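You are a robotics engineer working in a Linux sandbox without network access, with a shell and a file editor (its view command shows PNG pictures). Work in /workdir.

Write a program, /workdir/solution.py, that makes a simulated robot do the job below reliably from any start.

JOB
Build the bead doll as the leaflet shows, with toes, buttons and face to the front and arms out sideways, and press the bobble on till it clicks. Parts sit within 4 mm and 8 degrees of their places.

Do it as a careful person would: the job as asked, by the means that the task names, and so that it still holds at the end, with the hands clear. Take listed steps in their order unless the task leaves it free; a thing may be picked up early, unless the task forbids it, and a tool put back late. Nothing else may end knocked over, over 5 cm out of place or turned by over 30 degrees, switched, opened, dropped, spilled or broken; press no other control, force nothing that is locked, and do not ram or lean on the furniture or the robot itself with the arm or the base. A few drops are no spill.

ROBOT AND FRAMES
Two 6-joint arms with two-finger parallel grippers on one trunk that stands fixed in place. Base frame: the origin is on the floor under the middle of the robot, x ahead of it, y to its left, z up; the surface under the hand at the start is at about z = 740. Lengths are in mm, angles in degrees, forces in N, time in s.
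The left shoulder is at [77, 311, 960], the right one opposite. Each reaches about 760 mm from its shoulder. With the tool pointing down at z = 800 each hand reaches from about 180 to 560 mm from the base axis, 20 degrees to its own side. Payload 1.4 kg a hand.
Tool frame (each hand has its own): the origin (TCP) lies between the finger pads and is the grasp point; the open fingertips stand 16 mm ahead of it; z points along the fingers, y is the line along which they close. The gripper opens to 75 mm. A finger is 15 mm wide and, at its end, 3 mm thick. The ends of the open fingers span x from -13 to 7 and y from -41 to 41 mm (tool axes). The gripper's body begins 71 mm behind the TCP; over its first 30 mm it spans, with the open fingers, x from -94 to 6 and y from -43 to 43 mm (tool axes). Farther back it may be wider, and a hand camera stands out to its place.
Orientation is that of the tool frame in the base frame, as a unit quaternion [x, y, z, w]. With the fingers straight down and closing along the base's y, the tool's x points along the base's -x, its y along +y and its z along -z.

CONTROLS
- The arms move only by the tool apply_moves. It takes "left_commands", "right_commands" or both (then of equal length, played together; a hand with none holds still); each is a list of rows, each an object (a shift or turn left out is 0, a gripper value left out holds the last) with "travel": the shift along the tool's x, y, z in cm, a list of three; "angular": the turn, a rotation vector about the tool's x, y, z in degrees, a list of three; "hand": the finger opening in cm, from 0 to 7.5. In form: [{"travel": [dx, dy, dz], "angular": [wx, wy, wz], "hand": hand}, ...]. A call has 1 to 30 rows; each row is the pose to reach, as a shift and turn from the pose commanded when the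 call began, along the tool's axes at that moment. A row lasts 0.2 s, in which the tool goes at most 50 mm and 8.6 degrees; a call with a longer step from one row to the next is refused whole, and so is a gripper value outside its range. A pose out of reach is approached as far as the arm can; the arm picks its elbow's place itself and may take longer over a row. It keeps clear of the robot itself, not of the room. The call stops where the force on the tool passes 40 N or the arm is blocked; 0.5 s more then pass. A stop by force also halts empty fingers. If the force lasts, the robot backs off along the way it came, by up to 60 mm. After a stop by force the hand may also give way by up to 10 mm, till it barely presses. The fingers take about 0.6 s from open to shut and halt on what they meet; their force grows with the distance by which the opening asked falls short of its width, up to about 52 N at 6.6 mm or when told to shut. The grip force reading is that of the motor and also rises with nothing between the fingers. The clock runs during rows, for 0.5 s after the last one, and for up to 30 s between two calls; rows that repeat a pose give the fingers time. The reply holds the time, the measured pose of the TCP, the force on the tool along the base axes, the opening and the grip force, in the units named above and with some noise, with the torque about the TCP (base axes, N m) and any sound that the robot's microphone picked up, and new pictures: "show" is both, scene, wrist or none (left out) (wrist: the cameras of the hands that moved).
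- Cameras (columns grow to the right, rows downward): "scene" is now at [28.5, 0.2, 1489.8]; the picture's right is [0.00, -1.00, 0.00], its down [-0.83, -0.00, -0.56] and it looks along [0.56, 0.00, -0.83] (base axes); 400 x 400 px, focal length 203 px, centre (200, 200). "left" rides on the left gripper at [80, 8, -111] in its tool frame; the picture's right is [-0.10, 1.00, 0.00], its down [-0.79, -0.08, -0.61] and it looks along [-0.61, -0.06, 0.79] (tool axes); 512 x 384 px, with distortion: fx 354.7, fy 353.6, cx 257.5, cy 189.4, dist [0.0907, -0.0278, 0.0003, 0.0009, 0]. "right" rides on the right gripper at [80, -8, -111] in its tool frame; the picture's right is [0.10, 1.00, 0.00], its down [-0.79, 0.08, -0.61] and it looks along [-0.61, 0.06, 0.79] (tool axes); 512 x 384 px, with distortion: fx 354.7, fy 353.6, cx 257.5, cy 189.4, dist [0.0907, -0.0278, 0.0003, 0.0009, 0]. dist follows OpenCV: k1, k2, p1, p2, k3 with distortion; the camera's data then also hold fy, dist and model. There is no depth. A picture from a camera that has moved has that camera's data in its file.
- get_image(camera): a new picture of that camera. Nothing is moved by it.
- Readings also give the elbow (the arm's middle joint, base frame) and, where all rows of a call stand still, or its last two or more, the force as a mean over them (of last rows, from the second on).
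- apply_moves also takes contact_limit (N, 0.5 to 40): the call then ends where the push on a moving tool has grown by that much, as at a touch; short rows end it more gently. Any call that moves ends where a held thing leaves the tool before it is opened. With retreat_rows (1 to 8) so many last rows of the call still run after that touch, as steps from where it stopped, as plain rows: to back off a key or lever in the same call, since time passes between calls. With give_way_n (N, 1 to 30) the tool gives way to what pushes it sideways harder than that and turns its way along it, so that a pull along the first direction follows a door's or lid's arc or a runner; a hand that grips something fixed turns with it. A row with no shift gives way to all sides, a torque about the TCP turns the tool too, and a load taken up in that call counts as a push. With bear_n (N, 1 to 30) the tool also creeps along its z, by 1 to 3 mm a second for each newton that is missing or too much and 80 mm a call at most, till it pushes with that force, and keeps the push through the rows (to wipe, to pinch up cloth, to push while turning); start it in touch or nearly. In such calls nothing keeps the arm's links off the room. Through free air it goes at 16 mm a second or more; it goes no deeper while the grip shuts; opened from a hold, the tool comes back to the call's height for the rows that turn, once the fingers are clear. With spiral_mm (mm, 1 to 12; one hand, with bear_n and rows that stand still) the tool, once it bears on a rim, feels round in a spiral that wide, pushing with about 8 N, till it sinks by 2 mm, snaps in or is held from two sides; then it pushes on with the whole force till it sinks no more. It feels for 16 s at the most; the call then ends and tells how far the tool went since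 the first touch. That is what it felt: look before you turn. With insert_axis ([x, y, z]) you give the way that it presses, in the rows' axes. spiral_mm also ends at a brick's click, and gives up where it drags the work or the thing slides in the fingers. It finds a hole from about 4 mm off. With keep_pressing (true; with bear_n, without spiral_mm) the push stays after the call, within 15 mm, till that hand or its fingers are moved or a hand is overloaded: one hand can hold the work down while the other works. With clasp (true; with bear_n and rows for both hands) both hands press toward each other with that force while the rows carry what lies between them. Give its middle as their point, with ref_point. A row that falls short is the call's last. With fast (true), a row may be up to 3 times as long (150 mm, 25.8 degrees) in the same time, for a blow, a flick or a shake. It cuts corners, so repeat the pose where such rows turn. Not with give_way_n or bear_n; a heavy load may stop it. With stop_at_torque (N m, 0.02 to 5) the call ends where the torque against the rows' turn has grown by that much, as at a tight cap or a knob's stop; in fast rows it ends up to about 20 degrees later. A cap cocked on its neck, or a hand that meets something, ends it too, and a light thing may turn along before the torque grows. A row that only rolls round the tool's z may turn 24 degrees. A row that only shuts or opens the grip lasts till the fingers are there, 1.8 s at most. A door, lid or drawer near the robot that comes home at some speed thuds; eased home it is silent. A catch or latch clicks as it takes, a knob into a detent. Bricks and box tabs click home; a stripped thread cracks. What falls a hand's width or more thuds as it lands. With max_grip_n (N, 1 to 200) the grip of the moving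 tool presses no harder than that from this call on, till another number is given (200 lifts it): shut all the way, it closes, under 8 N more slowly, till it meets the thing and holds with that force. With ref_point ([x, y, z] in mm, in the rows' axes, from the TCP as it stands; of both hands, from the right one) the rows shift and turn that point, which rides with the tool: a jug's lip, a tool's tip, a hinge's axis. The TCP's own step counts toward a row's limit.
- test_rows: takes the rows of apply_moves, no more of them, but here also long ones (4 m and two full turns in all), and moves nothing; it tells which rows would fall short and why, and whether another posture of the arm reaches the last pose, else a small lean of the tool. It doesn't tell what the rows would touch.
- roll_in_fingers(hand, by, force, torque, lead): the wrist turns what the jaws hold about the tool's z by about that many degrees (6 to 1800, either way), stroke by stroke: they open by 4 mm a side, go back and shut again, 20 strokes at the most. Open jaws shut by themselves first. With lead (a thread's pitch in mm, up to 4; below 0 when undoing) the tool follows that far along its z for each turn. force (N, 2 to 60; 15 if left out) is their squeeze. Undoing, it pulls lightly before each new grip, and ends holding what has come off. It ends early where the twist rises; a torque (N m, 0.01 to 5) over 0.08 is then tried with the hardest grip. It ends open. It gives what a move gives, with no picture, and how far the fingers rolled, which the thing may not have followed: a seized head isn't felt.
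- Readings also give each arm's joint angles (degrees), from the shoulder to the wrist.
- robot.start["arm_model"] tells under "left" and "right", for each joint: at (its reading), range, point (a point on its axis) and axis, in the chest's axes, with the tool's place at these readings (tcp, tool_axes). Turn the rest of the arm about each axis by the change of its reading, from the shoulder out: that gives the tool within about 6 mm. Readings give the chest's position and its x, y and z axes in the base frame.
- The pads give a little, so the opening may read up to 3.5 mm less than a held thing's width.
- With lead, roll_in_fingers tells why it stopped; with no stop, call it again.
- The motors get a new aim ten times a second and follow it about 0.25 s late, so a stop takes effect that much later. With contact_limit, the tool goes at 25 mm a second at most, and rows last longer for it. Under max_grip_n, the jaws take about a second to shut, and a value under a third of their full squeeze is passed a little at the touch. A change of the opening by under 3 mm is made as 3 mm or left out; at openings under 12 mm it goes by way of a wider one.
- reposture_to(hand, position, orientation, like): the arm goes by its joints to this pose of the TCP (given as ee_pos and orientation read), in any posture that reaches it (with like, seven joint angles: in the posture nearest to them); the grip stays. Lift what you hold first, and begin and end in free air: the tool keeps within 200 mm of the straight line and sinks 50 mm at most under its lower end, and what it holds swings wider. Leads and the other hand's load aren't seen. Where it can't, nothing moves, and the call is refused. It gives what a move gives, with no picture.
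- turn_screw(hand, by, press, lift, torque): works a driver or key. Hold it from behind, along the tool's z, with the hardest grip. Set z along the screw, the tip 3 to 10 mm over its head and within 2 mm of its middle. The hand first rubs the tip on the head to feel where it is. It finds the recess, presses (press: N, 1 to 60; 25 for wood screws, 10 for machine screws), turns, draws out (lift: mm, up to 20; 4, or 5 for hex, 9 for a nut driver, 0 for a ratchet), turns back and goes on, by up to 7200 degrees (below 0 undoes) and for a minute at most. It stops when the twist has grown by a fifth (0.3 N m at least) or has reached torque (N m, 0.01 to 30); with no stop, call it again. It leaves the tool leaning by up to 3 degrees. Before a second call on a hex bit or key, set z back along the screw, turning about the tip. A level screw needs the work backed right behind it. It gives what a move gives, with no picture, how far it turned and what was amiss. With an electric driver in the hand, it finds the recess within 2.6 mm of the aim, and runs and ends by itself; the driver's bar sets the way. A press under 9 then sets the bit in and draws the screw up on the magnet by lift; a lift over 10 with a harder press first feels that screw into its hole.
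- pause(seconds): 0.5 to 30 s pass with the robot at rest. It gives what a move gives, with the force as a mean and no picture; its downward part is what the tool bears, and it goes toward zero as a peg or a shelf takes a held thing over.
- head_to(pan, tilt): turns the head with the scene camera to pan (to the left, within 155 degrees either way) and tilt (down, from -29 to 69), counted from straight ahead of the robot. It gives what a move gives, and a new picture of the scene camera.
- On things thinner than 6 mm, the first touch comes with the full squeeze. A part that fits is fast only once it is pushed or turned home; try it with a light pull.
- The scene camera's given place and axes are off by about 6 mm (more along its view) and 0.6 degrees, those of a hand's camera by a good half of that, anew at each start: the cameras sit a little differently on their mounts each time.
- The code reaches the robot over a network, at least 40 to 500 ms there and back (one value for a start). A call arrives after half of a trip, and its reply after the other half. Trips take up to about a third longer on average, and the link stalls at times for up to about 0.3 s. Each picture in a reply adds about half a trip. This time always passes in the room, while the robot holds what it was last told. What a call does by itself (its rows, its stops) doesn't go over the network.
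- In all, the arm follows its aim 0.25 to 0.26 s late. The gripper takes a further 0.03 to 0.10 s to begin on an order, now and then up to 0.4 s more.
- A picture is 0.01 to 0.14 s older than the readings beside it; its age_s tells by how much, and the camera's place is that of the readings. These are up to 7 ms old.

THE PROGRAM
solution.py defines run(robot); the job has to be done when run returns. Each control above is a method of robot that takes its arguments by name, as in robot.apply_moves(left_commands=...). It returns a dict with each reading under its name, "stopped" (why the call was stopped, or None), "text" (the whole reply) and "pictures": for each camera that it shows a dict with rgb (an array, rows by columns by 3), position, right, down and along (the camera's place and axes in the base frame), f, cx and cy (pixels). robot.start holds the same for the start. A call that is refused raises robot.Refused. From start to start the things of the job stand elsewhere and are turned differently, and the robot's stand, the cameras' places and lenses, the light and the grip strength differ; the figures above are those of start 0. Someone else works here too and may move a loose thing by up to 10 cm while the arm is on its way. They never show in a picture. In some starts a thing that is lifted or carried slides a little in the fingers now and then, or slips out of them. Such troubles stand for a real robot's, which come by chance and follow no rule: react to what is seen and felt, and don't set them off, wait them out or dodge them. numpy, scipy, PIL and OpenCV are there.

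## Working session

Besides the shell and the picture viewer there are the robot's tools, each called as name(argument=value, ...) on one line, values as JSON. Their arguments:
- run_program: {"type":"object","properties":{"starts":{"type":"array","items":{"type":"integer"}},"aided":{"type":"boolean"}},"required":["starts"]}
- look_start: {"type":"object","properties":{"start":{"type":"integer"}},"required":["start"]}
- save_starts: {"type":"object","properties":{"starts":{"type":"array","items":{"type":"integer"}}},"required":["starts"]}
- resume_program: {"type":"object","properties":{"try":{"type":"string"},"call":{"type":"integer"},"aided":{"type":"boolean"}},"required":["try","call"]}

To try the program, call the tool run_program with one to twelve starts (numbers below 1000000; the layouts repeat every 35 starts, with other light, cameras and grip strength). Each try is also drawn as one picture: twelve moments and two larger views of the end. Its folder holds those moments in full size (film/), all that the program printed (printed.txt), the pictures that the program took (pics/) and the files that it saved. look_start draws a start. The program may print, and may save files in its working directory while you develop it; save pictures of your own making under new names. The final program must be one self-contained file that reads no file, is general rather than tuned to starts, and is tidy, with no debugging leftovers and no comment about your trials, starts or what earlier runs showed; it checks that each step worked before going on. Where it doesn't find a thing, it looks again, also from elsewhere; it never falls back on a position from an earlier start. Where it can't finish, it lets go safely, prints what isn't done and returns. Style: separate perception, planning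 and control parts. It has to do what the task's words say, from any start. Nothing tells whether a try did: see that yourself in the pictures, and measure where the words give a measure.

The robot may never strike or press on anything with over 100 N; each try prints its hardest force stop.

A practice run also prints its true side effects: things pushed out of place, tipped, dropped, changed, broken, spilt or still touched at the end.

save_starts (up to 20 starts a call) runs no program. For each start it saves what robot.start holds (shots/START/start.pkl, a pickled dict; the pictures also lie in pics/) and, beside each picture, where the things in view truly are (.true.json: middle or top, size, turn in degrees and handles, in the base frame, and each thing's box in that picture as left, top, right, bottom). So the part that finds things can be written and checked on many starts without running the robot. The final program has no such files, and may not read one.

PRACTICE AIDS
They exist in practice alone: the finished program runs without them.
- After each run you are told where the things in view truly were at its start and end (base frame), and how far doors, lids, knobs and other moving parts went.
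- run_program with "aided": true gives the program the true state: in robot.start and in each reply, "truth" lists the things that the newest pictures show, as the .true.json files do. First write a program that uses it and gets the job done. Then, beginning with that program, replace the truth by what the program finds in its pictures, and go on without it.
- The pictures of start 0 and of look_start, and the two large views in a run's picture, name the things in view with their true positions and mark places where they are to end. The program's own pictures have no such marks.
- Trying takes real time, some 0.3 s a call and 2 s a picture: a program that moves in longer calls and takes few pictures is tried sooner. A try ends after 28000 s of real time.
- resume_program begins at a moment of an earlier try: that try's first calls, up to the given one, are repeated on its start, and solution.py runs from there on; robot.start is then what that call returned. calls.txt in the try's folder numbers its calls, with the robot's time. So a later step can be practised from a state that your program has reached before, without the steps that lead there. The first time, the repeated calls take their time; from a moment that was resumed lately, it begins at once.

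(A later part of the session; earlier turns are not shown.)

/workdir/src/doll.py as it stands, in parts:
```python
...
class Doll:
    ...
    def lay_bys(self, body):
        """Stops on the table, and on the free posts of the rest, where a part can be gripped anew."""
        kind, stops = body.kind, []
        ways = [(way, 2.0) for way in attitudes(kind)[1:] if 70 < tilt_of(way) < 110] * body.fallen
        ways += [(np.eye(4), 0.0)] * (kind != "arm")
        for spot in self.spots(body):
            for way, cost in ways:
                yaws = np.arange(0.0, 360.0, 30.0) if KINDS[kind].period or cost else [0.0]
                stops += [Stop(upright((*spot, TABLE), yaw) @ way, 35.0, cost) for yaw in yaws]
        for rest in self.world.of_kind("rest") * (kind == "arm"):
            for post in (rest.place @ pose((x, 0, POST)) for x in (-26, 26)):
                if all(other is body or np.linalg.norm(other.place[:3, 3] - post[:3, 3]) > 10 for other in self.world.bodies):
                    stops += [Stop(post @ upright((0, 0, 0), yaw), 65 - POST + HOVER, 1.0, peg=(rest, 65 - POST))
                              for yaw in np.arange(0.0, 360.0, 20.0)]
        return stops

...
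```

```bash
cd /workdir; cat src/scene.py; cat solution.py; cat w/plan.py
```

```text
from world import *
# ---- begin
# ======================================================================================
# Perception, part 3: finding the parts, following them, and telling which way they face
# ======================================================================================
def silhouette(picture, place, solids, corner, size):
    mask = np.zeros(size[::-1], np.uint8)
    for solid in solids:
        seen = apply(place, solid.corners)
        seen = seen[seen[:, 2] > 8]
        if len(seen) > 2:
            pixels = np.clip(picture.project(seen) - corner, -2000, 2000)
            cv2.fillConvexPoly(mask, cv2.convexHull(np.int32(pixels * 8)), 1, shift=3)
    return mask


def window(image, corner, size):
    return cv2.warpAffine(image.astype(np.float32), np.c_[np.eye(2), -corner], (size, size))


def in_own_axes(place, spread):
    axes = np.kron(np.eye(2), place[:3, :3])
    return axes.T @ spread @ axes


def resting_spread(kind, fallen, across):
    """How far a part may be from one of its attitudes. An arm hangs loosely on its post."""
    if fallen:
        return spread_of(across, 6, 14, 12)
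    return spread_of(across, *((0.8, 2.5) if kind == "arm" else (0.15, 0.15)), 10 * (kind in SHAPED))


class Sighting:
    """One picture of a hand's camera, set against what is known of the room."""

    def __init__(self, world, side, picture, stance):
        self.world, self.side, self.picture, self.stance = world, side, picture, stance
        self.fits, self.kind_maps = {}, {}

    def enter(self):
        """Put the arms of the filter where they were when the picture was taken."""
        for side, (q, opening) in self.stance.items():
            self.world.move_arm(side, q, opening)
        self.aim()

    def aim(self):
        self.camera = self.world.arms[self.side].camera()
        self.view = inverse(self.camera)
        self.hands = [(self.view @ arm.tool(), finger_shape(round(arm.opening, 1)) + palm_shape(round(arm.opening)))
                      for arm in self.world.arms.values()]

    def others(self, body=None):
        return self.hands + [(self.view @ self.world.pose_of(other), other.solids) for other in self.world.bodies
                             if other is not body and not other.misses]

    @cached_property
    def open_view(self):
        """The pixels that no hand hides."""
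        hidden = sum(silhouette(self.picture, place, solids, 0, self.picture.size) for place, solids in self.hands)
        return cv2.dilate(hidden, np.ones((5, 5), np.uint8)) == 0

    def kind_map(self, kind):
        """How surely each pixel shows the bulk of that kind."""
        if kind not in self.kind_maps:
            maps = [self.picture.paint_map(name) for name in KINDS[kind].paints if name != "black"]
            gap = 7 if kind in ("stocking", "plinth", "rest") else 3
            self.kind_maps[kind] = cv2.morphologyEx(np.max(maps, 0), cv2.MORPH_CLOSE, np.ones((gap, gap)))
        return self.kind_maps[kind]

    def shows(self, kind, place):
        middle = apply(place, middle_of(kind)[None])[0]
        return middle[2] > 30 and self.picture.holds(self.picture.project(middle), -60 * 350 / middle[2])

    def filled(self, kind, place, others):
        """The share of a part that is in plain view, and the shares of that which show its paints and bare table."""
        mask = silhouette(self.picture, place, bulk(kind), -100, self.picture.size + 200)
        pixels = np.argwhere(mask[100:-100, 100:-100])[:, ::-1]
        if len(pixels) < 30:
            return 0.0, 0.0, 0.0
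        share, pixels = len(pixels) / mask.sum(), pixels[::len(pixels) // 150 + 1]
        free = cast([(place, bulk(kind)), *others], self.picture.rays(pixels))[1] <= 0
        if free.sum() < 8:
            return 0.0, 0.0, 0.0
        columns, rows = pixels[free].T
        bare = self.picture.bare[rows, columns] > 0.3
        return share * free.mean(), self.kind_map(kind)[rows, columns].mean(), bare.mean()

    def fit(self, kind, solids, place, spread, others):
        """The fit of a part, if the picture bears it out."""
        fit = Fit(self.picture, place, spread, solids, others)
        if fit.count >= 10 and fit.quality > 0.35 and self.filled(kind, fit.place, others)[1] > 0.38:
            return fit

    def follow_fingers(self):
        opening = self.world.arms[self.side].opening
        place, spread = self.world.spread_seen(self.side, None)
        fit = Fit(self.picture, place, spread, finger_shape(round(opening, 1)), [(place, palm_shape(round(opening)))])
        if fit.quality > 0.5 and self.world.surprise(self.side, None, fit) < 25:
            self.world.absorb(self.side, None, fit)
            self.aim()

    def follow(self, body, hint=None):
        """Correct the filter by a part's place in the picture, or note that the part is not where it should be."""
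        place, spread = self.world.spread_seen(self.side, body)
        if hint is not None:
            place, spread = self.view @ hint, in_own_axes(hint, spread_of(2, 2, 2, 4))
        if not self.shows(body.kind, place):
            return
        others = self.others(body)
        fit = self.fit(body.kind, body.solids, place, spread, others)
        if fit and self.world.surprise(self.side, body, fit) < 30:
            self.world.absorb(self.side, body, fit)
            self.aim()
            self.fits[body], body.misses = fit, 0
            body.seen_from.append(self.camera[:3, 3])
        else:
            share, painted, bare = self.filled(body.kind, place, others)
            body.misses += share > 0.6 and (bare > 0.3 or painted < 0.25 or (place[2, 3] < 260 and share > 0.9))

    def take_in(self):
        self.enter()
        self.fits = {}
        self.follow_fingers()
        for body in sorted(self.world.bodies, key=lambda body: (body.misses, list(KINDS).index(body.kind))):
            self.follow(body)

    def vote(self, body):
        """Gather votes on where a part's front is."""
        places = self.fits[body].place @ upright((0, 0, 0), YAWS)
        body.votes += self.outline_votes(body, places) if body.kind == "wig" else self.mark_votes(body, places)

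    def mark_votes(self, body, places):
        """For each pose: how well the marks that would be in view stand out from what surrounds them."""
        marks = [solid for solid in SHAPES[body.kind] if solid.mark]
        centres = np.array([solid.centre for solid in marks] or [(x, 0, z) for x in (-15, 15) for z in (19, 25, 31, 37)])
        paints = [solid.paint for solid in marks] or PAINT_NAMES.index("beech")
        seen, normals = apply(places, centres), unit(centres * [1, 1, 0]) @ np.swapaxes(places[:, :3, :3], 1, 2)
        pixels, distance = self.picture.project(seen), np.linalg.norm(seen, axis=-1)
        facing = np.clip(-(normals * unit(seen)).sum(-1) * 2.5 - 0.4, 0, 1) if marks else 1
        clear = cast(self.others(body), unit(seen).reshape(-1, 3))[0].reshape(distance.shape) > distance
        clear &= self.picture.holds(pixels, 8)
        size = 2.0 * self.picture.focal[0] / distance.mean()
        inner, outer = (cv2.GaussianBlur(self.picture.colours, (0, 0), size * k) for k in (0.35, 1.6))
        towards = PAINT_TABLE[paints, :3] - PAINT_TABLE[bulk(body.kind)[0].paint, :3]
        stress = np.array([3.0, 2.0, 0.6])
        contrast = (sample(inner - outer, pixels) * stress ** 2 * towards).sum(-1) / ((stress * towards) ** 2).sum(-1)
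        return (facing * clear * np.clip(contrast * 12 - 0.6, -0.6, 1)).sum(1) * min(1.0, size / 2.5)

    def outline_votes(self, body, places):
        """For each pose: how well the silhouette covers the part's paint."""
        middle = apply(places[0], middle_of(body.kind)[None])[0]
        half = int(40 * self.picture.focal[0] / middle[2])
        corner = np.int32(self.picture.project(middle)) - half
        gain = window(self.open_view * (self.kind_map(body.kind) - 0.5), corner, 2 * half)
        masks = [silhouette(self.picture, place, bulk(body.kind), corner, (2 * half,) * 2) for place in places]
        return (np.array(masks) * gain).sum((1, 2)) * 4 / half

    def unexplained(self):
        mask = np.zeros(self.picture.size[::-1], np.uint8)
        for body in self.fits:
            if body in self.world.bodies:
                mask |= silhouette(self.picture, self.fits[body].place, bulk(body.kind), 0, self.picture.size)
        return self.open_view & (cv2.dilate(mask, np.ones((3, 3), np.uint8)) == 0)

    def patches(self, kind, free):
        """Patches of a kind's main paint that are about its size: their middles and their depths."""
        main = KINDS[kind].paints[0]
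        mask = free & ((self.kind_map(kind) if kind == "stocking" else self.picture.paint_map(main)) > 0.5)
        mask = cv2.morphologyEx(np.uint8(mask), cv2.MORPH_OPEN, np.ones((3, 3)))
        _, _, stats, centres = cv2.connectedComponentsWithStats(mask)
        sizes = np.sort(np.ptp(np.vstack([solid.corners for solid in bulk(kind) if PAINT_NAMES[solid.paint] == main]), axis=0))
        for area, centre in zip(stats[1:, cv2.CC_STAT_AREA], centres[1:]):
            ray = self.picture.rays(centre)[0]
            distance = (TABLE + 20 - self.camera[2, 3]) / min(self.camera[2, :3] @ ray, -1e-3)
            x, y, _ = apply(self.camera, distance * ray[None])[0]
            area *= (distance / self.picture.focal[0]) ** 2 * ray[2] ** 3
            if distance < 640 and 120 < x < 800 and -420 < y < 560:
                if 0.2 * sizes[0] * sizes[1] < area < 2.6 * sizes[1] * sizes[2]:
                    yield centre, distance * ray[2]

    def laid(self, attitude, point, pixel):
        """The pose on the table in which that point of a part is seen at that pixel."""
        ray = self.camera[:3, :3] @ self.picture.rays(pixel)[0]
        anchor = apply(attitude, point[None])[0] - self.camera[:3, 3]
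        return shifted(attitude, ray * anchor[2] / min(ray[2], -0.05) - anchor)

    def guesses(self, kind, tumbled):
        """Poses in which a part would cover a patch of its paint, as (overlap, fallen, pose)."""
        unexplained = self.unexplained()
        reach = max(np.linalg.norm(solid.corners - middle_of(kind), axis=1).max() for solid in bulk(kind))
        point = bulk(kind)[0].centre if kind == "arm" else middle_of(kind)
        for centre, depth in self.patches(kind, unexplained):
            half = int((1.8 if kind == "arm" else 1.3) * reach * self.picture.focal[0] / depth) + 4
            slack, corner = half // (8 if kind == "arm" else 2), np.int32(centre) - half
            free = window(unexplained, corner - slack, 2 * (half + slack))
            paint = window(self.kind_map(kind), corner - slack, 2 * (half + slack)) * free
            for number, attitude in enumerate(attitudes(kind)[:None if tumbled else 1]):
                yaws = np.arange(0, 360 if number else KINDS[kind].period, 15.0) if number or kind in SHAPED else [0.0]
                best = (0,)
                for turned in upright(TABLE * Z, yaws) @ attitude:
                    place = self.view @ self.laid(turned, point, centre)
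                    mask = np.float32(silhouette(self.picture, place, bulk(kind), corner, (2 * half,) * 2))
                    _, score, _, at = cv2.minMaxLoc(cv2.matchTemplate(paint - 0.4 * free, mask, cv2.TM_CCORR))
                    if score > best[0]:
                        best = (score, turned, mask, *at)
                if best[0]:
                    _, turned, mask, column, row = best
                    mask = np.pad(mask, ((row, 2 * slack - row), (column, 2 * slack - column)))
                    around = cv2.dilate(mask, np.ones((half // 3 | 1,) * 2)) - mask
                    overlap = (mask * paint).sum() / ((mask * free).sum() + (around * paint).sum())
                    if overlap > 0.36 and (mask * free).sum() > 0.55 * mask.sum():
                        yield overlap, number > 0, self.laid(turned, point, centre + [column - slack, row - slack])


class Find:
    """A guess at a part, tried against several pictures, the first being the one it came from."""

    SHAKE = np.diag([1.3, 1.3, 1.3, 0.4, 0.4, 0.4]) ** 2

    def __init__(self, kind, fallen, place, sightings):
        self.kind, self.fallen, self.place, self.score, self.views = kind, fallen, place, 0.0, 0
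        spread, solids = in_own_axes(place, resting_spread(kind, fallen, 4)), plain(kind)
        for sighting in sightings:
            expected = sighting.view @ self.place
            if not sighting.shows(kind, expected):
                continue
            others = sighting.others()
            fit = sighting.fit(kind, solids, expected, spread + self.SHAKE, others)
            if fit:
                information = np.linalg.solve(np.eye(6) + fit.information @ self.SHAKE, fit.information)
                gain = spread @ np.linalg.solve(np.eye(6) + information @ spread, information)
                self.place, spread = nudged(self.place, gain @ step_between(expected, fit.place)), spread - gain @ spread
                self.score += fit.count * (fit.quality - 0.35) * (0.85 if fallen else 1)
                self.views += 1
            elif sighting.filled(kind, expected, others)[0] > 0.6:
                self.score -= 10
            if self.score <= 0:
                return

    @property
    def middle(self):
        return apply(self.place, middle_of(self.kind)[None])[0]


class Scene:
    """Everything that the hands' cameras have seen."""

    LANDMARKS = ("skirt", "hat", "wig", "bodice", "plinth", "flounce", "sash", "ruff")

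    def __init__(self, start):
        self.world = World(start)
        self.table_samples = {side: [] for side in SIDES}

    def learn_light(self, side, data):
        self.table_samples[side].append(table_colour(data["rgb"]))

    def sighting(self, side, data, stance):
        white = np.median(np.vstack(self.table_samples[side]), axis=0)
        return Sighting(self.world, side, Picture(data, white), stance)

    def search(self, wanted, sightings, tumbled=()):
        """The best finds, so many of each kind at most, no two at one place."""
        guesses = [(overlap, kind, fallen, place, sighting) for sighting in sightings for kind in wanted
                   for overlap, fallen, place in sighting.guesses(kind, kind in tumbled)]
        finds = []
        for _, kind, fallen, place, source in sorted(guesses, key=lambda guess: -guess[0]):
            middle = apply(place, middle_of(kind)[None])[0]
            tried = [find for find in finds if find.kind == kind and np.linalg.norm(find.middle - middle) < 12]
            if sum(find.score > 0 for find in tried) < (8 if fallen else 3 if kind in SHAPED else 2):
                others = sorted(sightings, key=lambda s: (s is not source) * np.linalg.norm(s.camera[:3, 3] - middle))
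                finds.append(Find(kind, fallen, place, others))
        chosen = []
        for find in sorted(finds, key=lambda find: (find.views < 2, -find.score)):
            if (find.score > 6 and sum(other.kind == find.kind for other in chosen) < wanted[find.kind]
                    and all(not self.clash(find, other) for other in chosen)):
                chosen.append(find)
        return chosen

    @staticmethod
    def clash(a, b):
        """Whether two finds claim the same room. An arm may lie on other things."""
        if (a.kind == "arm") != (b.kind == "arm") and "bodice" not in (a.kind, b.kind):
            return False
        return np.linalg.norm(a.middle - b.middle) < (60 if {a.kind, b.kind} & {"plinth", "rest"} else 24)

    def calibrate(self, sightings):
        """Learn the arms' errors from the parts that are easiest to tell, picture by picture."""
        for sighting in sightings:
            sighting.take_in()
            wanted = {kind: 1 for kind in self.LANDMARKS if not any(body.kind == kind for body in sighting.fits)}
            for find in self.search(wanted, [sighting]):
                for body in self.world.of_kind(find.kind):
                    sighting.follow(body, find.place)
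                if find.score > 10 and not any(body.kind == find.kind for body in sighting.fits):
                    body = self.world.add(find.kind, find.place, resting_spread(find.kind, False, 30))
                    sighting.follow(body, find.place)
        for body in self.world.bodies[::-1]:
            self.world.remove(body)
        self.world.covariance *= 4

    def wanted(self):
        counts = {kind: KINDS[kind].count - sum(body.mounted or not body.misses or body.holder is not None
                                                for body in self.world.of_kind(kind)) for kind in KINDS}
        return {kind: count for kind, count in counts.items() if count > 0}

    def take_stock(self, sightings, tumbled=()):
        """Find the parts that are missing or have been moved, from pictures between which nothing has moved."""
        for sighting in sightings:
            sighting.enter()
        found = []
        for find in self.search(self.wanted(), sightings, ("arm", *tumbled)):
            if find.views < 2 and find.score < 10:
                continue
            spread = resting_spread(find.kind, find.fallen, 3)
            lost = [body for body in self.world.of_kind(find.kind) if body.misses and not body.mounted and not body.holder]
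            if lost:
                body = min(lost, key=lambda body: np.linalg.norm(body.place[:3, 3] - find.place[:3, 3]))
                self.world.put(body, find.place, spread)
                body.forget()
            else:
                body = self.world.add(find.kind, find.place, spread)
            body.fallen = find.fallen
            found.append(body)
        if found:
            self.take_in(sightings)
        return found

    def take_in(self, sightings):
        voters = [body for body in self.world.bodies if body.kind in MARKED and not (body.faced and body.mounted)]
        for sighting in sightings:
            sighting.take_in()
            for body in voters:
                if body in sighting.fits:
                    sighting.vote(body)
        for body in voters:
            self.count_votes(body)

    def count_votes(self, body):
        """Turn a part's frame to its front once the votes agree on it."""
        votes = np.where(YAWS % 180 == 0, body.votes, -np.inf) if body.kind == "bodice" else body.votes
        best, period = votes.argmax(), KINDS[body.kind].period
        rivals = np.abs((YAWS - YAWS[best] + period / 2) % period - period / 2) > 22
        if votes[best] > votes[rivals].max() + 2 and (votes[best] > 1.5 or body.kind in ("bodice", "wig")):
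            if not body.faced or rivals[0]:
                self.world.spin(body, YAWS[best], 2.0 if body.kind == "bodice" else 4.0)
                body.votes, body.faced = np.roll(body.votes, -best), True
import sys; sys.path.insert(0,'/workdir/src')
from control import *
import pickle
np.set_printoptions(precision=2,suppress=True,linewidth=220)
SURVEY={'left':[(270,400,985,-80,-15),(420,400,985,-80,0),(420,80,985,-80,15),(370,0,985,-40,15),(420,240,985,0,15),(420,160,985,40,15),(420,0,1040,80,-30),(420,160,1040,100,-30),(320,240,1040,120,-30)],
'right':[(420,-320,985,80,15),(420,-80,985,80,15),(270,80,985,60,15),(270,-160,985,20,0),(370,-160,985,-20,15)]}
def run(robot):
    A={s:Arm(robot,s) for s in SIDES}; log=[]
    def go(s,x,y,z,h,p,**kw):
        q,room=A[s].chain.solve(pose([x,y,z],tool_axes(h,p))); assert room>0; A[s].follow([q],**kw); return q
    def park(s): go(s,230,(1 if s=='left' else -1)*470,1030,(1 if s=='left' else -1)*20,10,opening=75)
    park('left'); park('right')
    for s in SIDES:
        for v in SURVEY[s]:
            q=go(s,*v); p=A[s].picture(); log.append((s,A[s].q.copy(),A[s].opening,p,A[s].reply.get('truth')))
        park(s)
    pickle.dump((robot.start,log),open('log.pkl','wb'))
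import sys; sys.path.insert(0,'/workdir/w')
from tr import *
from doll import *
import glob
def setup(n):
    runs=[r for r in glob.glob('/workdir/runs/01[23]_start*') if int(r.split('start')[1])%35==n]
    L=load(runs[0].split('/')[-1])[2] if runs else things(n)
    W=World(pickle.load(open(f'/workdir/shots/{n}/start.pkl','rb')))
    for t in L:
        k,T=true_pose(t)
        if k=='arm' and T is None:
            T=upright((*t['centre'][:2],TABLE+max(0,t['centre'][2]-748)),t['yaw']+70)@attitudes('arm')[1]
        if T is not None: b=W.add(k,T,spread_of(1,1,1,1)); b.faced=True; b.fallen=tilt_of(T)>20
    if not W.of_kind('rest'):
        a=[b for b in W.of_kind('arm') if not b.fallen][0]; W.add('rest',upright([*(a.place@pose((-26,0,0)))[:2,3],TABLE],yaw_of(a.place)),spread_of(1,1,1,1))
    park={o:W.arms[o].posture(pose([230,470*(1 if o=='left' else -1),1030],tool_axes(20*(1 if o=='left' else -1),10))[None])[0][0] for o in SIDES}
    for o in SIDES: W.move_arm(o,park[o],75)
    return W,park
def hp(T): return f"h{bearing(-T[:3,0]*np.cos(0)+0*T[:3,2]) if False else wrap(bearing(T[:3,1])-90):.0f}p{np.degrees(np.arctan2(-T[2,0],-T[2,2])):.0f}"
if __name__=='__main__':
  for n in map(int,sys.argv[1:]):
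    W,park=setup(n); D=Doll(W); out=[]; t0=time.time(); legs=0
    for step in STEPS:
        for b in W.of_kind(step.kind):
            o=[]
            for i in range(5):
                m=D.plan(b,D.goals(step,b),park)
                if m is None: o.append('NONE'); b.place=D.goals(step,b)[0].place; break
                o.append(f"{m.side[0].upper()}{hp(b.place@m.grip)}>{hp(m.place@m.grip)}"+(f"d{m.drop:.0f}" if m.drop else '')+(f"({m.cost:.0f})" if i==0 else '')); legs+=1
                b.place=m.place; b.fallen=tilt_of(b.place)>25
                if m.stop.peg and m.stop.peg[0].kind!='rest': break
            b.mounted=True
            if len(sys.argv)<4 or len(o)>2 or 'NONE' in o or m.cost>7: out.append(step.kind+':'+','.join(o))
    print(n,f't{time.time()-t0:.0f} legs {legs}',' '.join(out),flush=True)
```

```bash
cd /workdir; cat src/vision.py; cat w/ds.py w/q.py w/tr.py w/zoom.py
```

```text
from shapes import *
import cv2
from functools import cached_property
# ---- begin
# ======================================================================================
# Perception, part 1: fitting shapes to a picture. Poses here are in the camera's frame.
# ======================================================================================
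CONTRAST = np.array([[0.3, 0.3, 0.3], [1, -1, 0], [0.5, 0.5, -1]], np.float32).T


def table_colour(rgb):
    """Samples of the bare table top in a picture: the white balance for all paints."""
    samples = cv2.blur(rgb.astype(np.float32), (5, 5))[::6, ::6].reshape(-1, 3) + 1
    red, blue = np.log(samples[:, 0] / samples[:, 1]), np.log(samples[:, 2] / samples[:, 1])
    return samples[(red > 0.08) & (red < 0.42) & (blue < -0.15) & (blue > -0.55) & (samples[:, 1] > 55)]


def log_colour(colour):
    """How magenta, how warm and how bright a colour is. Shade is warm from the table, which is taken out."""
    colour = np.maximum(colour, 0) + np.float32(0.03)
    red, green, blue = np.moveaxis(np.log(colour), -1, 0)
    bright = np.log(colour.mean(-1))
    return np.stack([(red + blue) / 2 - green, (red - blue) / 2 + 0.14 * bright, bright], -1)


def likeness(colour, paint):
    magenta, warm, bright = ((colour[..., k] - paint[..., k]) / paint[..., k + 3] for k in range(3))
    return np.exp(-0.25 * (magenta ** 2 + warm ** 2 + np.maximum(bright, -0.6 * bright) ** 2))


def sample(image, pixels):
    flat = np.asarray(pixels, np.float32).reshape(-1, pixels.shape[-2], 2)
    values = cv2.remap(image, flat, None, cv2.INTER_LINEAR, borderMode=cv2.BORDER_REPLICATE)
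    return values.reshape(pixels.shape[:-1] + image.shape[2:])


class Picture:
    def __init__(self, data, white):
        self.rgb = data["rgb"]
        self.image = cv2.GaussianBlur(self.rgb.astype(np.float32), (0, 0), 0.6) / np.float32(white)
        self.focal = np.array([data["f"], data.get("fy", data["f"])])
        self.centre = np.array([data["cx"], data["cy"]])
        self.distortion = np.array(data.get("dist", np.zeros(5)), float)
        self.size = np.array(self.rgb.shape[1::-1])
        self.paint_maps = {}

    @cached_property
    def colours(self):
        return log_colour(cv2.GaussianBlur(self.image, (0, 0), 0.7))

    def paint_map(self, name):
        """How surely each pixel shows that paint rather than the table or a rival, from 0 to 1."""
        if name not in self.paint_maps:
            own = likeness(self.colours, np.float32(PAINTS[name]))
            rival = 1.5 * likeness(self.colours, np.float32(PAINTS[RIVALS[name]])) if name in RIVALS else 0
            self.paint_maps[name] = np.minimum(1.25 * own / (own + self.bare + rival + 0.18), 1)
        return self.paint_maps[name]

    @cached_property
    def bare(self):
        return likeness(self.colours, PAINT_TABLE[-1])

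    def project(self, points):
        depth = np.maximum(points[..., 2], 1)
        x, y = points[..., 0] / depth, points[..., 1] / depth
        r = np.minimum(x * x + y * y, 1.6)
        k1, k2, p1, p2, _ = self.distortion
        gain = 1 + k1 * r + k2 * r * r
        return np.stack([x * gain + 2 * p1 * x * y + p2 * (r + 2 * x * x),
                         y * gain + p1 * (r + 2 * y * y) + 2 * p2 * x * y], -1) * self.focal + self.centre

    def rays(self, pixels):
        matrix = np.array([[self.focal[0], 0, self.centre[0]], [0, self.focal[1], self.centre[1]], [0, 0, 1]])
        flat = cv2.undistortPoints(np.asarray(pixels, float).reshape(-1, 1, 2), matrix, self.distortion)[:, 0]
        return unit(np.c_[flat, np.ones(len(flat))])

    def holds(self, pixels, border=3):
        return ((pixels > border) & (pixels < self.size - 1 - border)).all(-1)

    def flow(self, place, points):
        """Pixel motion of a shape's points for each of the six parts of a step of its pose."""
        seen = apply(place, points)
        lens = np.zeros((len(points), 2, 3))
        lens[:, 0, 0] = lens[:, 1, 1] = 1
        lens[:, :, 2] = -seen[:, :2] / seen[:, 2:]
        lens = lens @ place[:3, :3] * (self.focal[0] / seen[:, 2, None, None])
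        return np.concatenate([lens, -np.radians(lens @ skew(points))], -1)


def cast(shapes, rays):
    """For each ray: the distance to the first solid, the number of its shape, and its paint."""
    nearest, owner, paint = np.full(len(rays), np.inf), np.full(len(rays), -1), np.full(len(rays), -1)
    middle = unit(rays.sum(0))
    spread = np.arccos(np.clip((rays @ middle).min(), -1, 1))
    for number, (place, solids) in enumerate(shapes):
        origin, local, towards = -place[:3, 3] @ place[:3, :3], rays @ place[:3, :3], middle @ place[:3, :3]
        for solid in solids:
            offset = solid.centre - origin
            distance = np.sqrt(offset @ offset)
            if distance > solid.radius and (np.arccos(min(1.0, offset @ towards / distance))
                                            > spread + np.arcsin(solid.radius / distance)):
                continue
            found = solid.hit(origin, local)
            closer = found < nearest
            nearest[closer], owner[closer], paint[closer] = found[closer], number, solid.paint
    return nearest, owner, paint


class Outline:
    """Points on the visible edges of a shape, with the outward normal and the paint of each."""

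    def __init__(self, picture, place, solids, others=()):
        rows = [np.zeros((0, 7))]
        for number, solid in enumerate(solids):
            seen = apply(place, solid.corners)
            pixels = picture.project(seen)
            if seen[:, 2].min() < 15 or not picture.holds(pixels, -150).any():
                continue
            a = cv2.convexHull((seen[:, :2] / seen[:, 2:]).astype(np.float32) * 350, returnPoints=False).ravel()
            b = np.roll(a, -1)
            side = pixels[b] - pixels[a]
            length = np.linalg.norm(side, axis=1) + 1e-9
            along = np.r_[0, np.cumsum(length)]
            if along[-1] < 9:
                continue
            count = int(np.clip(along[-1] / 3, 6, 200))
            at = (np.arange(count) + 0.5) * along[-1] / count
            i = np.searchsorted(along, at) - 1
            share = (at - along[i]) / length[i]
            share = (share * seen[a[i], 2] / (share * seen[a[i], 2] + (1 - share) * seen[b[i], 2]))[:, None]
            rows.append(np.c_[solid.corners[a[i]] * (1 - share) + solid.corners[b[i]] * share,
                              side[i, 1] / length[i], -side[i, 0] / length[i],
                              np.full(count, solid.paint), np.full(count, number)])
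        rows = np.vstack(rows)
        seen = apply(place, rows[:, :3])
        pixels = picture.project(seen)
        keep = picture.holds(pixels)
        if keep.any():
            rays = picture.rays(pixels[keep] + np.array([-0.6, 0.5, 2.0])[:, None, None] * rows[keep, 3:5])
            found, owner, paint = (v.reshape(3, -1) for v in cast([(place, solids), *others], rays))
            distance, own = np.linalg.norm(seen[keep], axis=1), rows[keep, 5]
            keep[keep] = ((owner[0] == 0) & (paint[0] == own) & (paint[1] != own) & (np.abs(found[0] - distance) < 12)
                          & (found[1] > distance - 4) & ((owner[2] == 0) | (found[2] > distance - 4)))
        self.points, self.normals, self.pixels = rows[keep, :3], rows[keep, 3:5], pixels[keep]
        self.paints, self.solids = rows[keep, 5:].astype(int).T

    def __len__(self):
        return len(self.points)

    def best_shift(self, picture, spread):
        """The shift in the picture, with the given covariance, that lays the outline best on its paints."""
        reach = np.minimum(3.5 * np.sqrt(np.diag(spread)), 90)
        pitch = max(1.0, reach.max() / 20)
        shifts = np.stack(np.meshgrid(*[np.arange(-(r // pitch), r // pitch + 1) * pitch for r in reach]), -1)
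        shifts = shifts.reshape(-1, 2)
        score, thin = np.zeros(len(shifts)), slice(None, None, len(self) // 150 + 1)
        pixels, normals, paints = self.pixels[thin], self.normals[thin] * (1 + pitch / 2), self.paints[thin]
        for paint in set(paints):
            mine = paints == paint
            for sign in (-1, 1):
                score -= sign * sample(picture.paint_map(PAINT_NAMES[paint]), shifts[:, None] + (pixels + sign * normals)[mine]).sum(1)
        far = (shifts @ np.linalg.inv(spread + np.eye(2)) * shifts).sum(1)
        return shifts[np.argmax(score / len(pixels) - 0.006 * far)]

    def edges(self, picture, reach):
        """The edge in the picture next to each point, sought along its normal, and how far it is trusted."""
        steps = np.arange(-2 * reach - 5, 2 * reach + 6) / 2
        line = self.pixels[:, None] + steps[:, None] * self.normals[:, None]
        tangent = (self.normals[:, ::-1] * [1, -1])[:, None]
        profile = sum(sample(picture.image, line + k * tangent) for k in (-1, 0, 1)) / 3
        steps = steps[5:-5]

        def around(*offsets):
            return sum(profile[:, 5 + k:5 + k + len(steps)] for k in offsets) / len(offsets)

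        strength = np.linalg.norm((around(1, 2) - around(-1, -2)) @ CONTRAST, axis=-1)
        inner, outer = (likeness(log_colour(around(3 * s, 4 * s)), PAINT_TABLE[self.paints, None]) for s in (-1, 1))
        peak = np.zeros(strength.shape, bool)
        peak[:, 1:-1] = (strength[:, 1:-1] >= strength[:, :-2]) & (strength[:, 1:-1] > strength[:, 2:])
        score = (peak * np.sqrt(strength) * (inner + 0.03) / (inner + outer + 0.06) * (inner + 0.15)
                 * np.exp(-0.5 * (steps / reach) ** 2))
        i, k = np.arange(len(self)), np.clip(score.argmax(1), 1, len(steps) - 2)
        before, top, after = strength[i, k - 1], strength[i, k], strength[i, k + 1]
        offset = steps[k] + 0.25 * np.clip((before - after) / np.minimum(before - 2 * top + after, -1e-6), -1, 1)
        trust = (score[i, k] > 0) * top ** 2 / (top ** 2 + 0.06 ** 2) * np.clip(inner[i, k] * 4, 0, 1)
        return self.pixels + offset[:, None] * self.normals, trust


class Fit:
    """A shape fitted to a picture, from an expected pose and the covariance of a step from it."""

    def __init__(self, picture, expected, spread, solids, others=()):
        self.place, self.quality, self.count = expected, 0.0, 0
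        outline = Outline(picture, expected, solids, others)
        if len(outline) < 8:
            return
        flow = picture.flow(expected, outline.points.mean(0)[None])[0]
        drift = flow @ spread @ flow.T
        step = np.zeros(6)
        if np.trace(drift) > 2:
            step = spread @ flow.T @ np.linalg.solve(drift + np.eye(2), outline.best_shift(picture, drift))
        for reach in (5, 3, 2):
            self.place = nudged(expected, step)
            outline = Outline(picture, self.place, solids, others)
            if len(outline) < 8:
                return
            targets, trust = outline.edges(picture, reach)
            for _ in range(3):
                miss = ((targets - picture.project(apply(self.place, outline.points))) * outline.normals).sum(1)
                slope = np.einsum("ni,nij->nj", outline.normals, picture.flow(self.place, outline.points))
                weight = trust / (1 + (miss / (0.3 * reach)) ** 2) / (0.45 * reach) ** 2
                self.weigh(slope, miss, weight)
                step = spread @ np.linalg.solve(self.information @ spread + np.eye(6), self.pull + self.information @ step)
                self.linearised, self.place = self.place, nudged(expected, step)
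        self.outline, self.count = outline, len(outline)
        self.agreement = trust * (np.abs(miss) < 1.2)
        self.quality = float(self.agreement.mean())

    def weigh(self, slope, miss, weight):
        """Normal equations of the step, allowing for edges that all lie a little too far in or out."""
        common = weight @ slope
        share = 1 / (weight.sum() + 0.35 ** -2)
        self.information = slope.T @ (slope * weight[:, None]) - share * np.outer(common, common)
        self.pull = (weight * miss) @ slope - share * common * (weight @ miss)
import sys; sys.path.insert(0,'/workdir/w')
from tr import *
from scene import *
def report(W,L):
    out=[]; used=set()
    P=[(true_pose(t),t) for t in L if true_pose(t)[0]]
    # gauge
    pairs=[(W.of_kind(k)[0].place[:2,3],T[:2,3]) for (k,T),t in P if T is not None and KINDS[k].count==1 and len(W.of_kind(k))==1]
    a,b=map(np.array,zip(*pairs)); ok=np.linalg.norm(a-b-np.median(a-b,0),axis=1)<15; a,b=a[ok],b[ok]
    a0,b0=a-a.mean(0),b-b.mean(0); ang=np.degrees(np.arctan2((a0[:,0]*b0[:,1]-a0[:,1]*b0[:,0]).sum(),(a0*b0).sum()))
    G=upright([*b.mean(0),0],ang)@pose([*-a.mean(0),0])
    for (k,T),t in P:
        c=[b for b in W.of_kind(k) if np.linalg.norm(apply(G@b.place,middle_of(k)[None])[0,:2]-t['centre'][:2])<22]
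        if not c: out.append(f'MISSING {k}'); continue
        b=c[0]; used.add(b); per=KINDS[k].period; B=G@b.place
        if T is None: out.append(f'{k}:lying tilt {tilt_of(B):.0f}/{t["tilt"]} n{len(b.seen_from)}'); continue
        e=np.linalg.norm(B[:3,3]-T[:3,3]); y=((yaw_of(B)-yaw_of(T)+per/2)%per-per/2) if per else 0
        if e>2 or abs(y)>3 or not b.confirmed or not b.faced or tilt_of(B)>3: out.append(f'{k}:e{e:.1f} y{y:.0f} t{tilt_of(B):.0f} n{len(b.seen_from)}{"" if b.confirmed else " UNCONF"}{"" if b.faced else " unfaced"}')
    out+=[f'extra {b.kind} {b.place[:3,3].round()} n{len(b.seen_from)} m{b.misses}{" CONFIRMED" if b.confirmed else ""}' for b in W.bodies if b not in used]
    return out
def overlay(S,scale=1):
    im=cv2.resize(S.picture.rgb,None,fx=scale,fy=scale,interpolation=cv2.INTER_CUBIC); W=S.world; view=inverse(S.camera); txt=[]
    for b in W.bodies:
        pl=view@W.pose_of(b); o=Outline(S.picture,pl,b.solids,S.others(b)); col=(0,255,0) if b in S.fits else (255,0,0) if b.misses else (0,200,255)
        for u,v in (o.pixels[::1 if scale>1 else 2]+.5)*scale-.5: im[int(round(v)),int(round(u))]=col
        if len(o): txt.append((o.pixels.mean(0),b.kind[:4]+(f'{S.fits[b].quality:.2f}'[1:] if b in S.fits else '')+('' if b.faced else '?'),col))
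    im=np.ascontiguousarray(im[::-1,::-1])
    for (u,v),t,col in txt: cv2.putText(im,t,(int((511-u)*scale)+12,int((383-v)*scale)-10),0,.4,col)
    return im
def sheet(ims,n=3,f='/workdir/w/a.png'):
    ims=list(ims)
    while len(ims)%n: ims.append(ims[0]*0)
    cv2.imwrite(f,np.vstack([np.hstack(ims[i:i+n]) for i in range(0,len(ims),n)])[...,::-1])
def survey(run):
    st,log,L=load(run); C=Scene(st); W=C.world
    for l in log: C.learn_light(l[0],l[3])
    park={o:(W.arms[o].chain.solve(pose([230,470*(1 if o=='left' else -1),1030],tool_axes(20*(1 if o=='left' else -1),10)))[0],75) for o in SIDES}
    return C,[C.sighting(s,p,{**park,s:(q,w)}) for s,q,w,p,_ in log],L
if __name__=='__main__':
  for run in sys.argv[1:]:
    C,SS,L=survey(run); t0=time.time(); C.calibrate(SS); t1=time.time(); C.take_stock(SS); ims=[]
    print(run,f't{t1-t0:.0f}+{time.time()-t1:.0f}',report(C.world,L))
    if len(sys.argv)==2:
        for S in SS: S.enter(); ims.append(overlay(S))
        sheet(ims,4)
import sys; sys.path.insert(0,'/workdir/w')
from ds import *
Q={}
for run in sys.argv[1:]:
    C,SS,L=survey(run); t0=time.time(); C.calibrate(SS); C.take_stock(SS)
    print(run,f't{time.time()-t0:.0f}',report(C.world,L))
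    for S in SS:
        for b,f in S.fits.items(): Q.setdefault(b.kind,[]).append(f.quality)
print({k:(len(v),*np.percentile(v,[10,50]).round(2).tolist()) for k,v in Q.items()})
import sys; sys.path.insert(0,'/workdir/src'); sys.path.insert(0,'/workdir/w')
from world import *
from truth import things
import pickle,time
np.set_printoptions(precision=2,suppress=True,linewidth=200)
KIND={'doll plinth':'plinth','doll shoe':'shoe','striped doll stocking':'stocking','hat bobble':'bobble','arm rest':'rest'}
OFF={'shoe':(0,9.5),'arm':(-8.5,0)}
def true_pose(t):
    k=KIND.get(t['name'],t['name'].replace('doll ',''))
    if k not in SHAPES or 'yaw' not in t: return None,None
    if t.get('tilt',0)>8: return k,None
    T=upright([*t['centre'][:2],t['foot_top_z'][0]],t['yaw'])@pose([*OFF.get(k,(0,0)),0])
    if k=='arm': T[2,3]=t['foot_top_z'][1]-15.6
    return k,T
def load(run):
    d=pickle.load(open(f'/workdir/runs/{run}/log.pkl','rb')); n=int(run.split('start')[1])%35
    if isinstance(d,tuple): st,log=d
    else:
        st=pickle.load(open(f'/workdir/shots/{n}/start.pkl','rb')); log=[]
        from control import Arm
        class R: start=st
        A={s:Arm(R,s) for s in SIDES}
        for (t0,a),(t1,b) in zip(d,d[1:]):
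            if t0=='pause':
                s=list(b['pictures'])[0]; A[s].read(a); log.append((s,A[s].q.copy(),75.,b['pictures'][s],b['truth']))
    L=things(n)
    for l in log:
        for t in (l[4] or []):
            if 'size' in t and not any(a['name']==t['name'] and np.linalg.norm(np.array(a['centre'])-t['centre'])<25 for a in L if 'centre' in a): L.append(t)
    return st,log,L
if __name__=='__main__':
  stats={}; 
  for run in sys.argv[1:]:
    st,log,L=load(run); W=World(st); t0=time.time()
    white={s:np.median(np.vstack([table_colour(l[3]['rgb']) for l in log if l[0]==s][:10]),0) for s in SIDES}
    for t in L:
        k,T=true_pose(t)
        if T is not None: b=W.add(k,T,spread_of(0.6,0.1 if k!='arm' else .7,0.1 if k!='arm' else 1.5,0.6)); b.faced=True; b.T=T
    sur=[]; Q={}; inn=[]
    for i,(s,q,w,p,_) in enumerate(log):
        W.move_arm(s,q,w); pic=Picture(p,white[s]); w=round(w)
        f=Fit(pic,*W.spread_seen(s,None),finger_shape(w),[(W.expect(s,None)[0],palm_shape(w))])
        if f.quality>.5: W.absorb(s,None,f)
        c0=W.arms[s].tool(); n=0
        for b in sorted(W.bodies,key=lambda b:'skirt flounce hat bodice wig shoe sash bobble plinth ruff stocking rest head arm'.split().index(b.kind)):
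            cam=inverse(W.arms[s].camera()); pl=cam@b.place
            if pl[2,3]<30 or not pic.holds(pic.project(pl[:3,3]),-60): continue
            oth=[(cam@W.arms[s].tool(),finger_shape(w)+palm_shape(w))]+[(cam@o.place,o.solids) for o in W.bodies if o is not b]
            f=Fit(pic,*W.spread_seen(s,b),b.solids,oth)
            if f.count<15: continue
            Q.setdefault(b.kind,[]).append(f.quality)
            if f.quality>.45:
                z=W.surprise(s,b,f); sur.append(z)
                if z<40: W.absorb(s,b,f); n+=1
        if n>2:
            inn.append(step_between(c0,W.arms[s].tool()))
            cam=inverse(W.arms[s].camera()); sh=[(cam@W.arms[s].tool(),finger_shape(w)+palm_shape(w))]+[(cam@o.place,o.solids) for o in W.bodies]
            uv=np.stack(np.meshgrid(np.arange(1,512,2),np.arange(1,384,2)),-1); r=pic.rays(uv); d,o,pa=cast(sh,r); C=inverse(cam); rw=r@C[:3,:3].T; P=C[:3,3]+rw*((740-C[2,3])/rw[:,2:])
            pa[(o<0)&(rw[:,2]<0)&(np.linalg.norm(P[:,:2]-W.of_kind('plinth')[0].place[:2,3],axis=1)<150)&(P[:,0]>240)]=PAINT_NAMES.index('table'); pa[o==0]=-1
            pa=pa.reshape(192,256); im=cv2.GaussianBlur(pic.image,(0,0),.7)[1::2,1::2]
            for k in set(pa.ravel())-{-1}:
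                m=cv2.erode((pa==k).astype(np.uint8),np.ones((3,3)))>0; v=im[m]
                if len(v): stats.setdefault(PAINT_NAMES[k],[]).append(v[np.random.permutation(len(v))[:150]])
    inn=np.array(inn); print(run,len(log),'t',round(time.time()-t0,1),'surprise',np.percentile(sur,[50,90,99]),'innov rms late',np.sqrt((inn[len(inn)//3:]**2).mean(0)))
    print('  Q',{k:np.percentile(v,[10,50]).round(2).tolist() for k,v in Q.items()})
    print('  err',np.abs([step_between(b.T,b.place) for b in W.bodies]).max(0))
    for s in SIDES: A=W.arms[s]; print('  home',step_between(A.chain.tool,A.tool(A.chain.home)),A.chain.home)
    for s in SIDES: print('  ',W.arms[s].values[:12],W.arms[s].values[12:18]*100,W.arms[s].values[19:27])
  pickle.dump({k:np.vstack(v) for k,v in stats.items()},open('/workdir/w/colstats.pkl','wb'))
import sys; sys.path.insert(0,'/workdir/w')
from ds import *
def zoom(S,point,half=50,size=250):
    p=apply(S.view,np.array(point,float)[None])[0]; c=S.picture.project(p)
    if p[2]<30 or not S.picture.holds(c,0): return None
    h=half*355/p[2]; k=size/(2*h); M=np.array([[k,0,size/2-k*c[0]],[0,k,size/2-k*c[1]]]); im=cv2.warpAffine(S.picture.rgb,M,(size,size),flags=cv2.INTER_CUBIC)
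    im=np.clip(im*(170/max(100,np.percentile(im,80))),0,255).astype(np.uint8)
    W=S.world
    for b in W.bodies:
        pl=S.fits[b].place if b in S.fits and FITS else S.view@W.pose_of(b)
        if np.linalg.norm(pl[:3,3]-p)>half+150: continue
        o=Outline(S.picture,pl,b.solids,S.others(b)); col=(0,255,0) if b in S.fits else (255,0,0) if b.misses else (0,200,255)
        for u,v in o.pixels@M[:,:2].T+M[:,2]: cv2.circle(im,(int(round(u)),int(round(v))),0,col,-1)
    return np.ascontiguousarray(im[::-1,::-1])
FITS=False
if __name__=='__main__':
  ims=[]
  for run in sys.argv[2:]:
    C,SS,L=survey(run); C.calibrate(SS); C.take_stock(SS); print(run,report(C.world,L)); r=[]
    print([t for t in L if t['name']=='doll arm' and t['tilt']>10][:1])
    for S in SS:
        S.enter(); z=zoom(S,C.world.of_kind(sys.argv[1])[0].place[:3,3]+10*Z)
        if z is not None: r.append(z)
    ims+=(r+[r[0]*0]*6)[:6]
  sheet(ims,6)
```

View /workdir/start0/pics/000_scene.png

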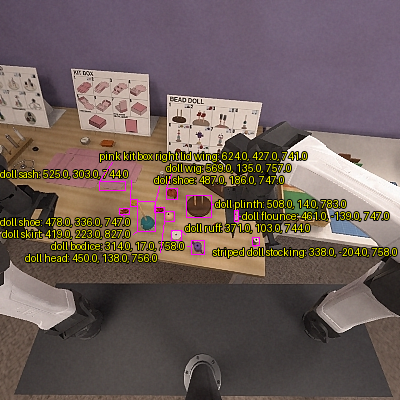

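```bash
cd /workdir; export OMP_NUM_THREADS=1 OPENBLAS_NUM_THREADS=1; sed -i 's/\] \* body.fallen$/] * bool(body.fallen)/' src/doll.py; timeout 500 python w/plan.py 2 9; cat w/truth.py; ls runs/013_start42 runs/013_start42/film
```

```text
2 t17 legs 17 shoe:Lh-4p-30>h-152p-30(5) shoe:Lh-67p20>h-52p20(4) stocking:Lh-6p30>h-52p30(1) stocking:Lh-62p20>h-52p20(1) skirt:Lh-64p30>h-12p30(1) flounce:Rh52p50>h58p50d24(2) sash:Lh73p50>h18p50d12(2) bodice:Lh-113p50>h-12p50(1) arm:Lh20p30>h-80p30(11),Lh50p50>h-62p50 arm:Lh-30p30>h50p30(11),Rh50p60>h118p60 ruff:Lh87p30>h-32p30(1) head:Rh125p40>h48p40(1) wig:Lh-1p-30>h-132p-30(4) hat:Lh-53p40>h-32p40(1) bobble:Lh-52p30>h-22p30(1)
9 t20 legs 17 shoe:Lh-67p-20>h-136p-20(4) shoe:Rh136p50>h14p50(5) stocking:Rh22p40>h44p40(1) stocking:Lh-110p30>h-36p30(1) skirt:Lh-48p30>h-26p30(1) flounce:Lh-35p50>h-46p50d24(2) sash:Lh41p50>h-46p50d12(2) bodice:Rh-44p20>h90p20(8),Lh-80p50>h-16p50 arm:NONE arm:Lh-55p40>h5p40(23),Rh-5p61>h75p61,Rh65p60>h104p60 ruff:Lh44p40>h-36p40(1) head:Rh113p50>h-16p50(2) wig:Rh41p50>h54p50(2) hat:Rh-55p40>h34p40(1) bobble:Rh-30p40>h44p40(1)
import json,glob,numpy as np
def things(s):
    L=[]
    for f in sorted(glob.glob(f'/workdir/shots/{s}/pics/*.true.json')):
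        for t in json.load(open(f))['things']:
            if not any(a['name']==t['name'] and a.get('centre')==t.get('centre') for a in L): L.append(t)
    return L
runs/013_start42:
calls.txt
film
film.png
log.pkl
pics
printed.txt
solution.py

runs/013_start42/film:
00_0s.png
01_6s.png
02_13s.png
03_20s.png
04_26s.png
05_33s.png
06_33s.png
07_40s.png
08_48s.png
09_54s.png
10_61s.png
11_61s.png
```

View /workdir/runs/013_start42/film.png

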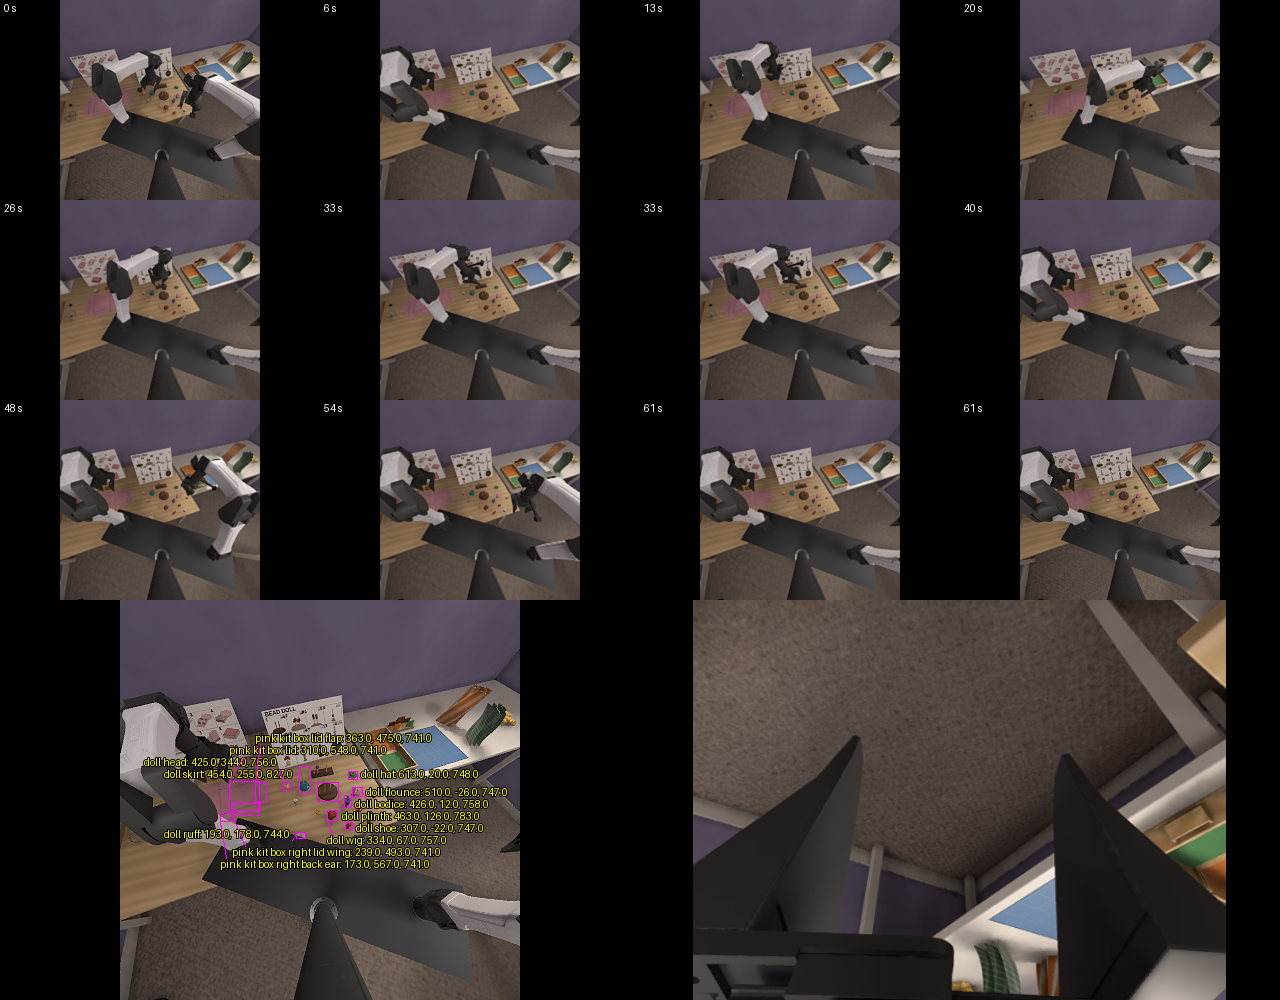

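```bash
cd /workdir; export OMP_NUM_THREADS=1 OPENBLAS_NUM_THREADS=1; (timeout 560 python w/plan.py 0 1 3 4 5 6 7 8 10 11 12 13 14 15 16 17 18 > /tmp/p1.txt 2>&1 &  timeout 560 python w/plan.py 19 20 22 23 24 26 27 29 30 31 32 33 34 21 25 28 > /tmp/p2.txt 2>&1; wait); cat /tmp/p1.txt /tmp/p2.txt | cut -c1-400
```

```text
0 t26 legs 18 
1 t12 legs 16 arm:NONE arm:Lh-68p60>h-48p60(23),Lh-58p61>h2p61,Rh-8p50>h79p50
3 t26 legs 18 arm:NONE
4 t10 legs 14 arm:NONE arm:NONE
5 t7 legs 18 arm:Lh-12p50>h-52p50(23),Rh68p61>h-12p61,Lh-2p50>h-67p50
6 t12 legs 19 arm:Lh-59p40>h41p40(20),Lh-69p50>h-9p50,Lh-49p40>h-54p40
7 t16 legs 15 arm:NONE
8 t9 legs 14 arm:NONE arm:NONE
10 t9 legs 16 
11 t23 legs 18 
12 t16 legs 18 
13 t14 legs 18 arm:Rh82p61>h111p61(7)
14 t25 legs 18 stocking:NONE
15 t16 legs 17 shoe:Lh-29p-20>h-83p-20(7)
16 t12 legs 14 
17 t7 legs 14 shoe:NONE
18 t29 legs 18 
19 t14 legs 17 
20 t10 legs 15 arm:NONE
22 t8 legs 16 
23 t7 legs 14 arm:NONE
24 t8 legs 15 
26 t20 legs 18 
27 t8 legs 16 
29 t9 legs 19 arm:Lh-15p60>h-35p60(32),Lh-15p60>h-55p60,Rh55p60>h35p60,Rh55p60>h85p60
30 t9 legs 17 
31 t11 legs 15 arm:NONE wig:Lh-39p-30>h95p-30(8)
32 t9 legs 16 arm:Lh97p-13>h-93p-13(8)
33 t9 legs 15 
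34 t5 legs 13 
21 t8 legs 14 
25 t7 legs 14 shoe:NONE arm:NONE
28 t8 legs 14 arm:NONE
```

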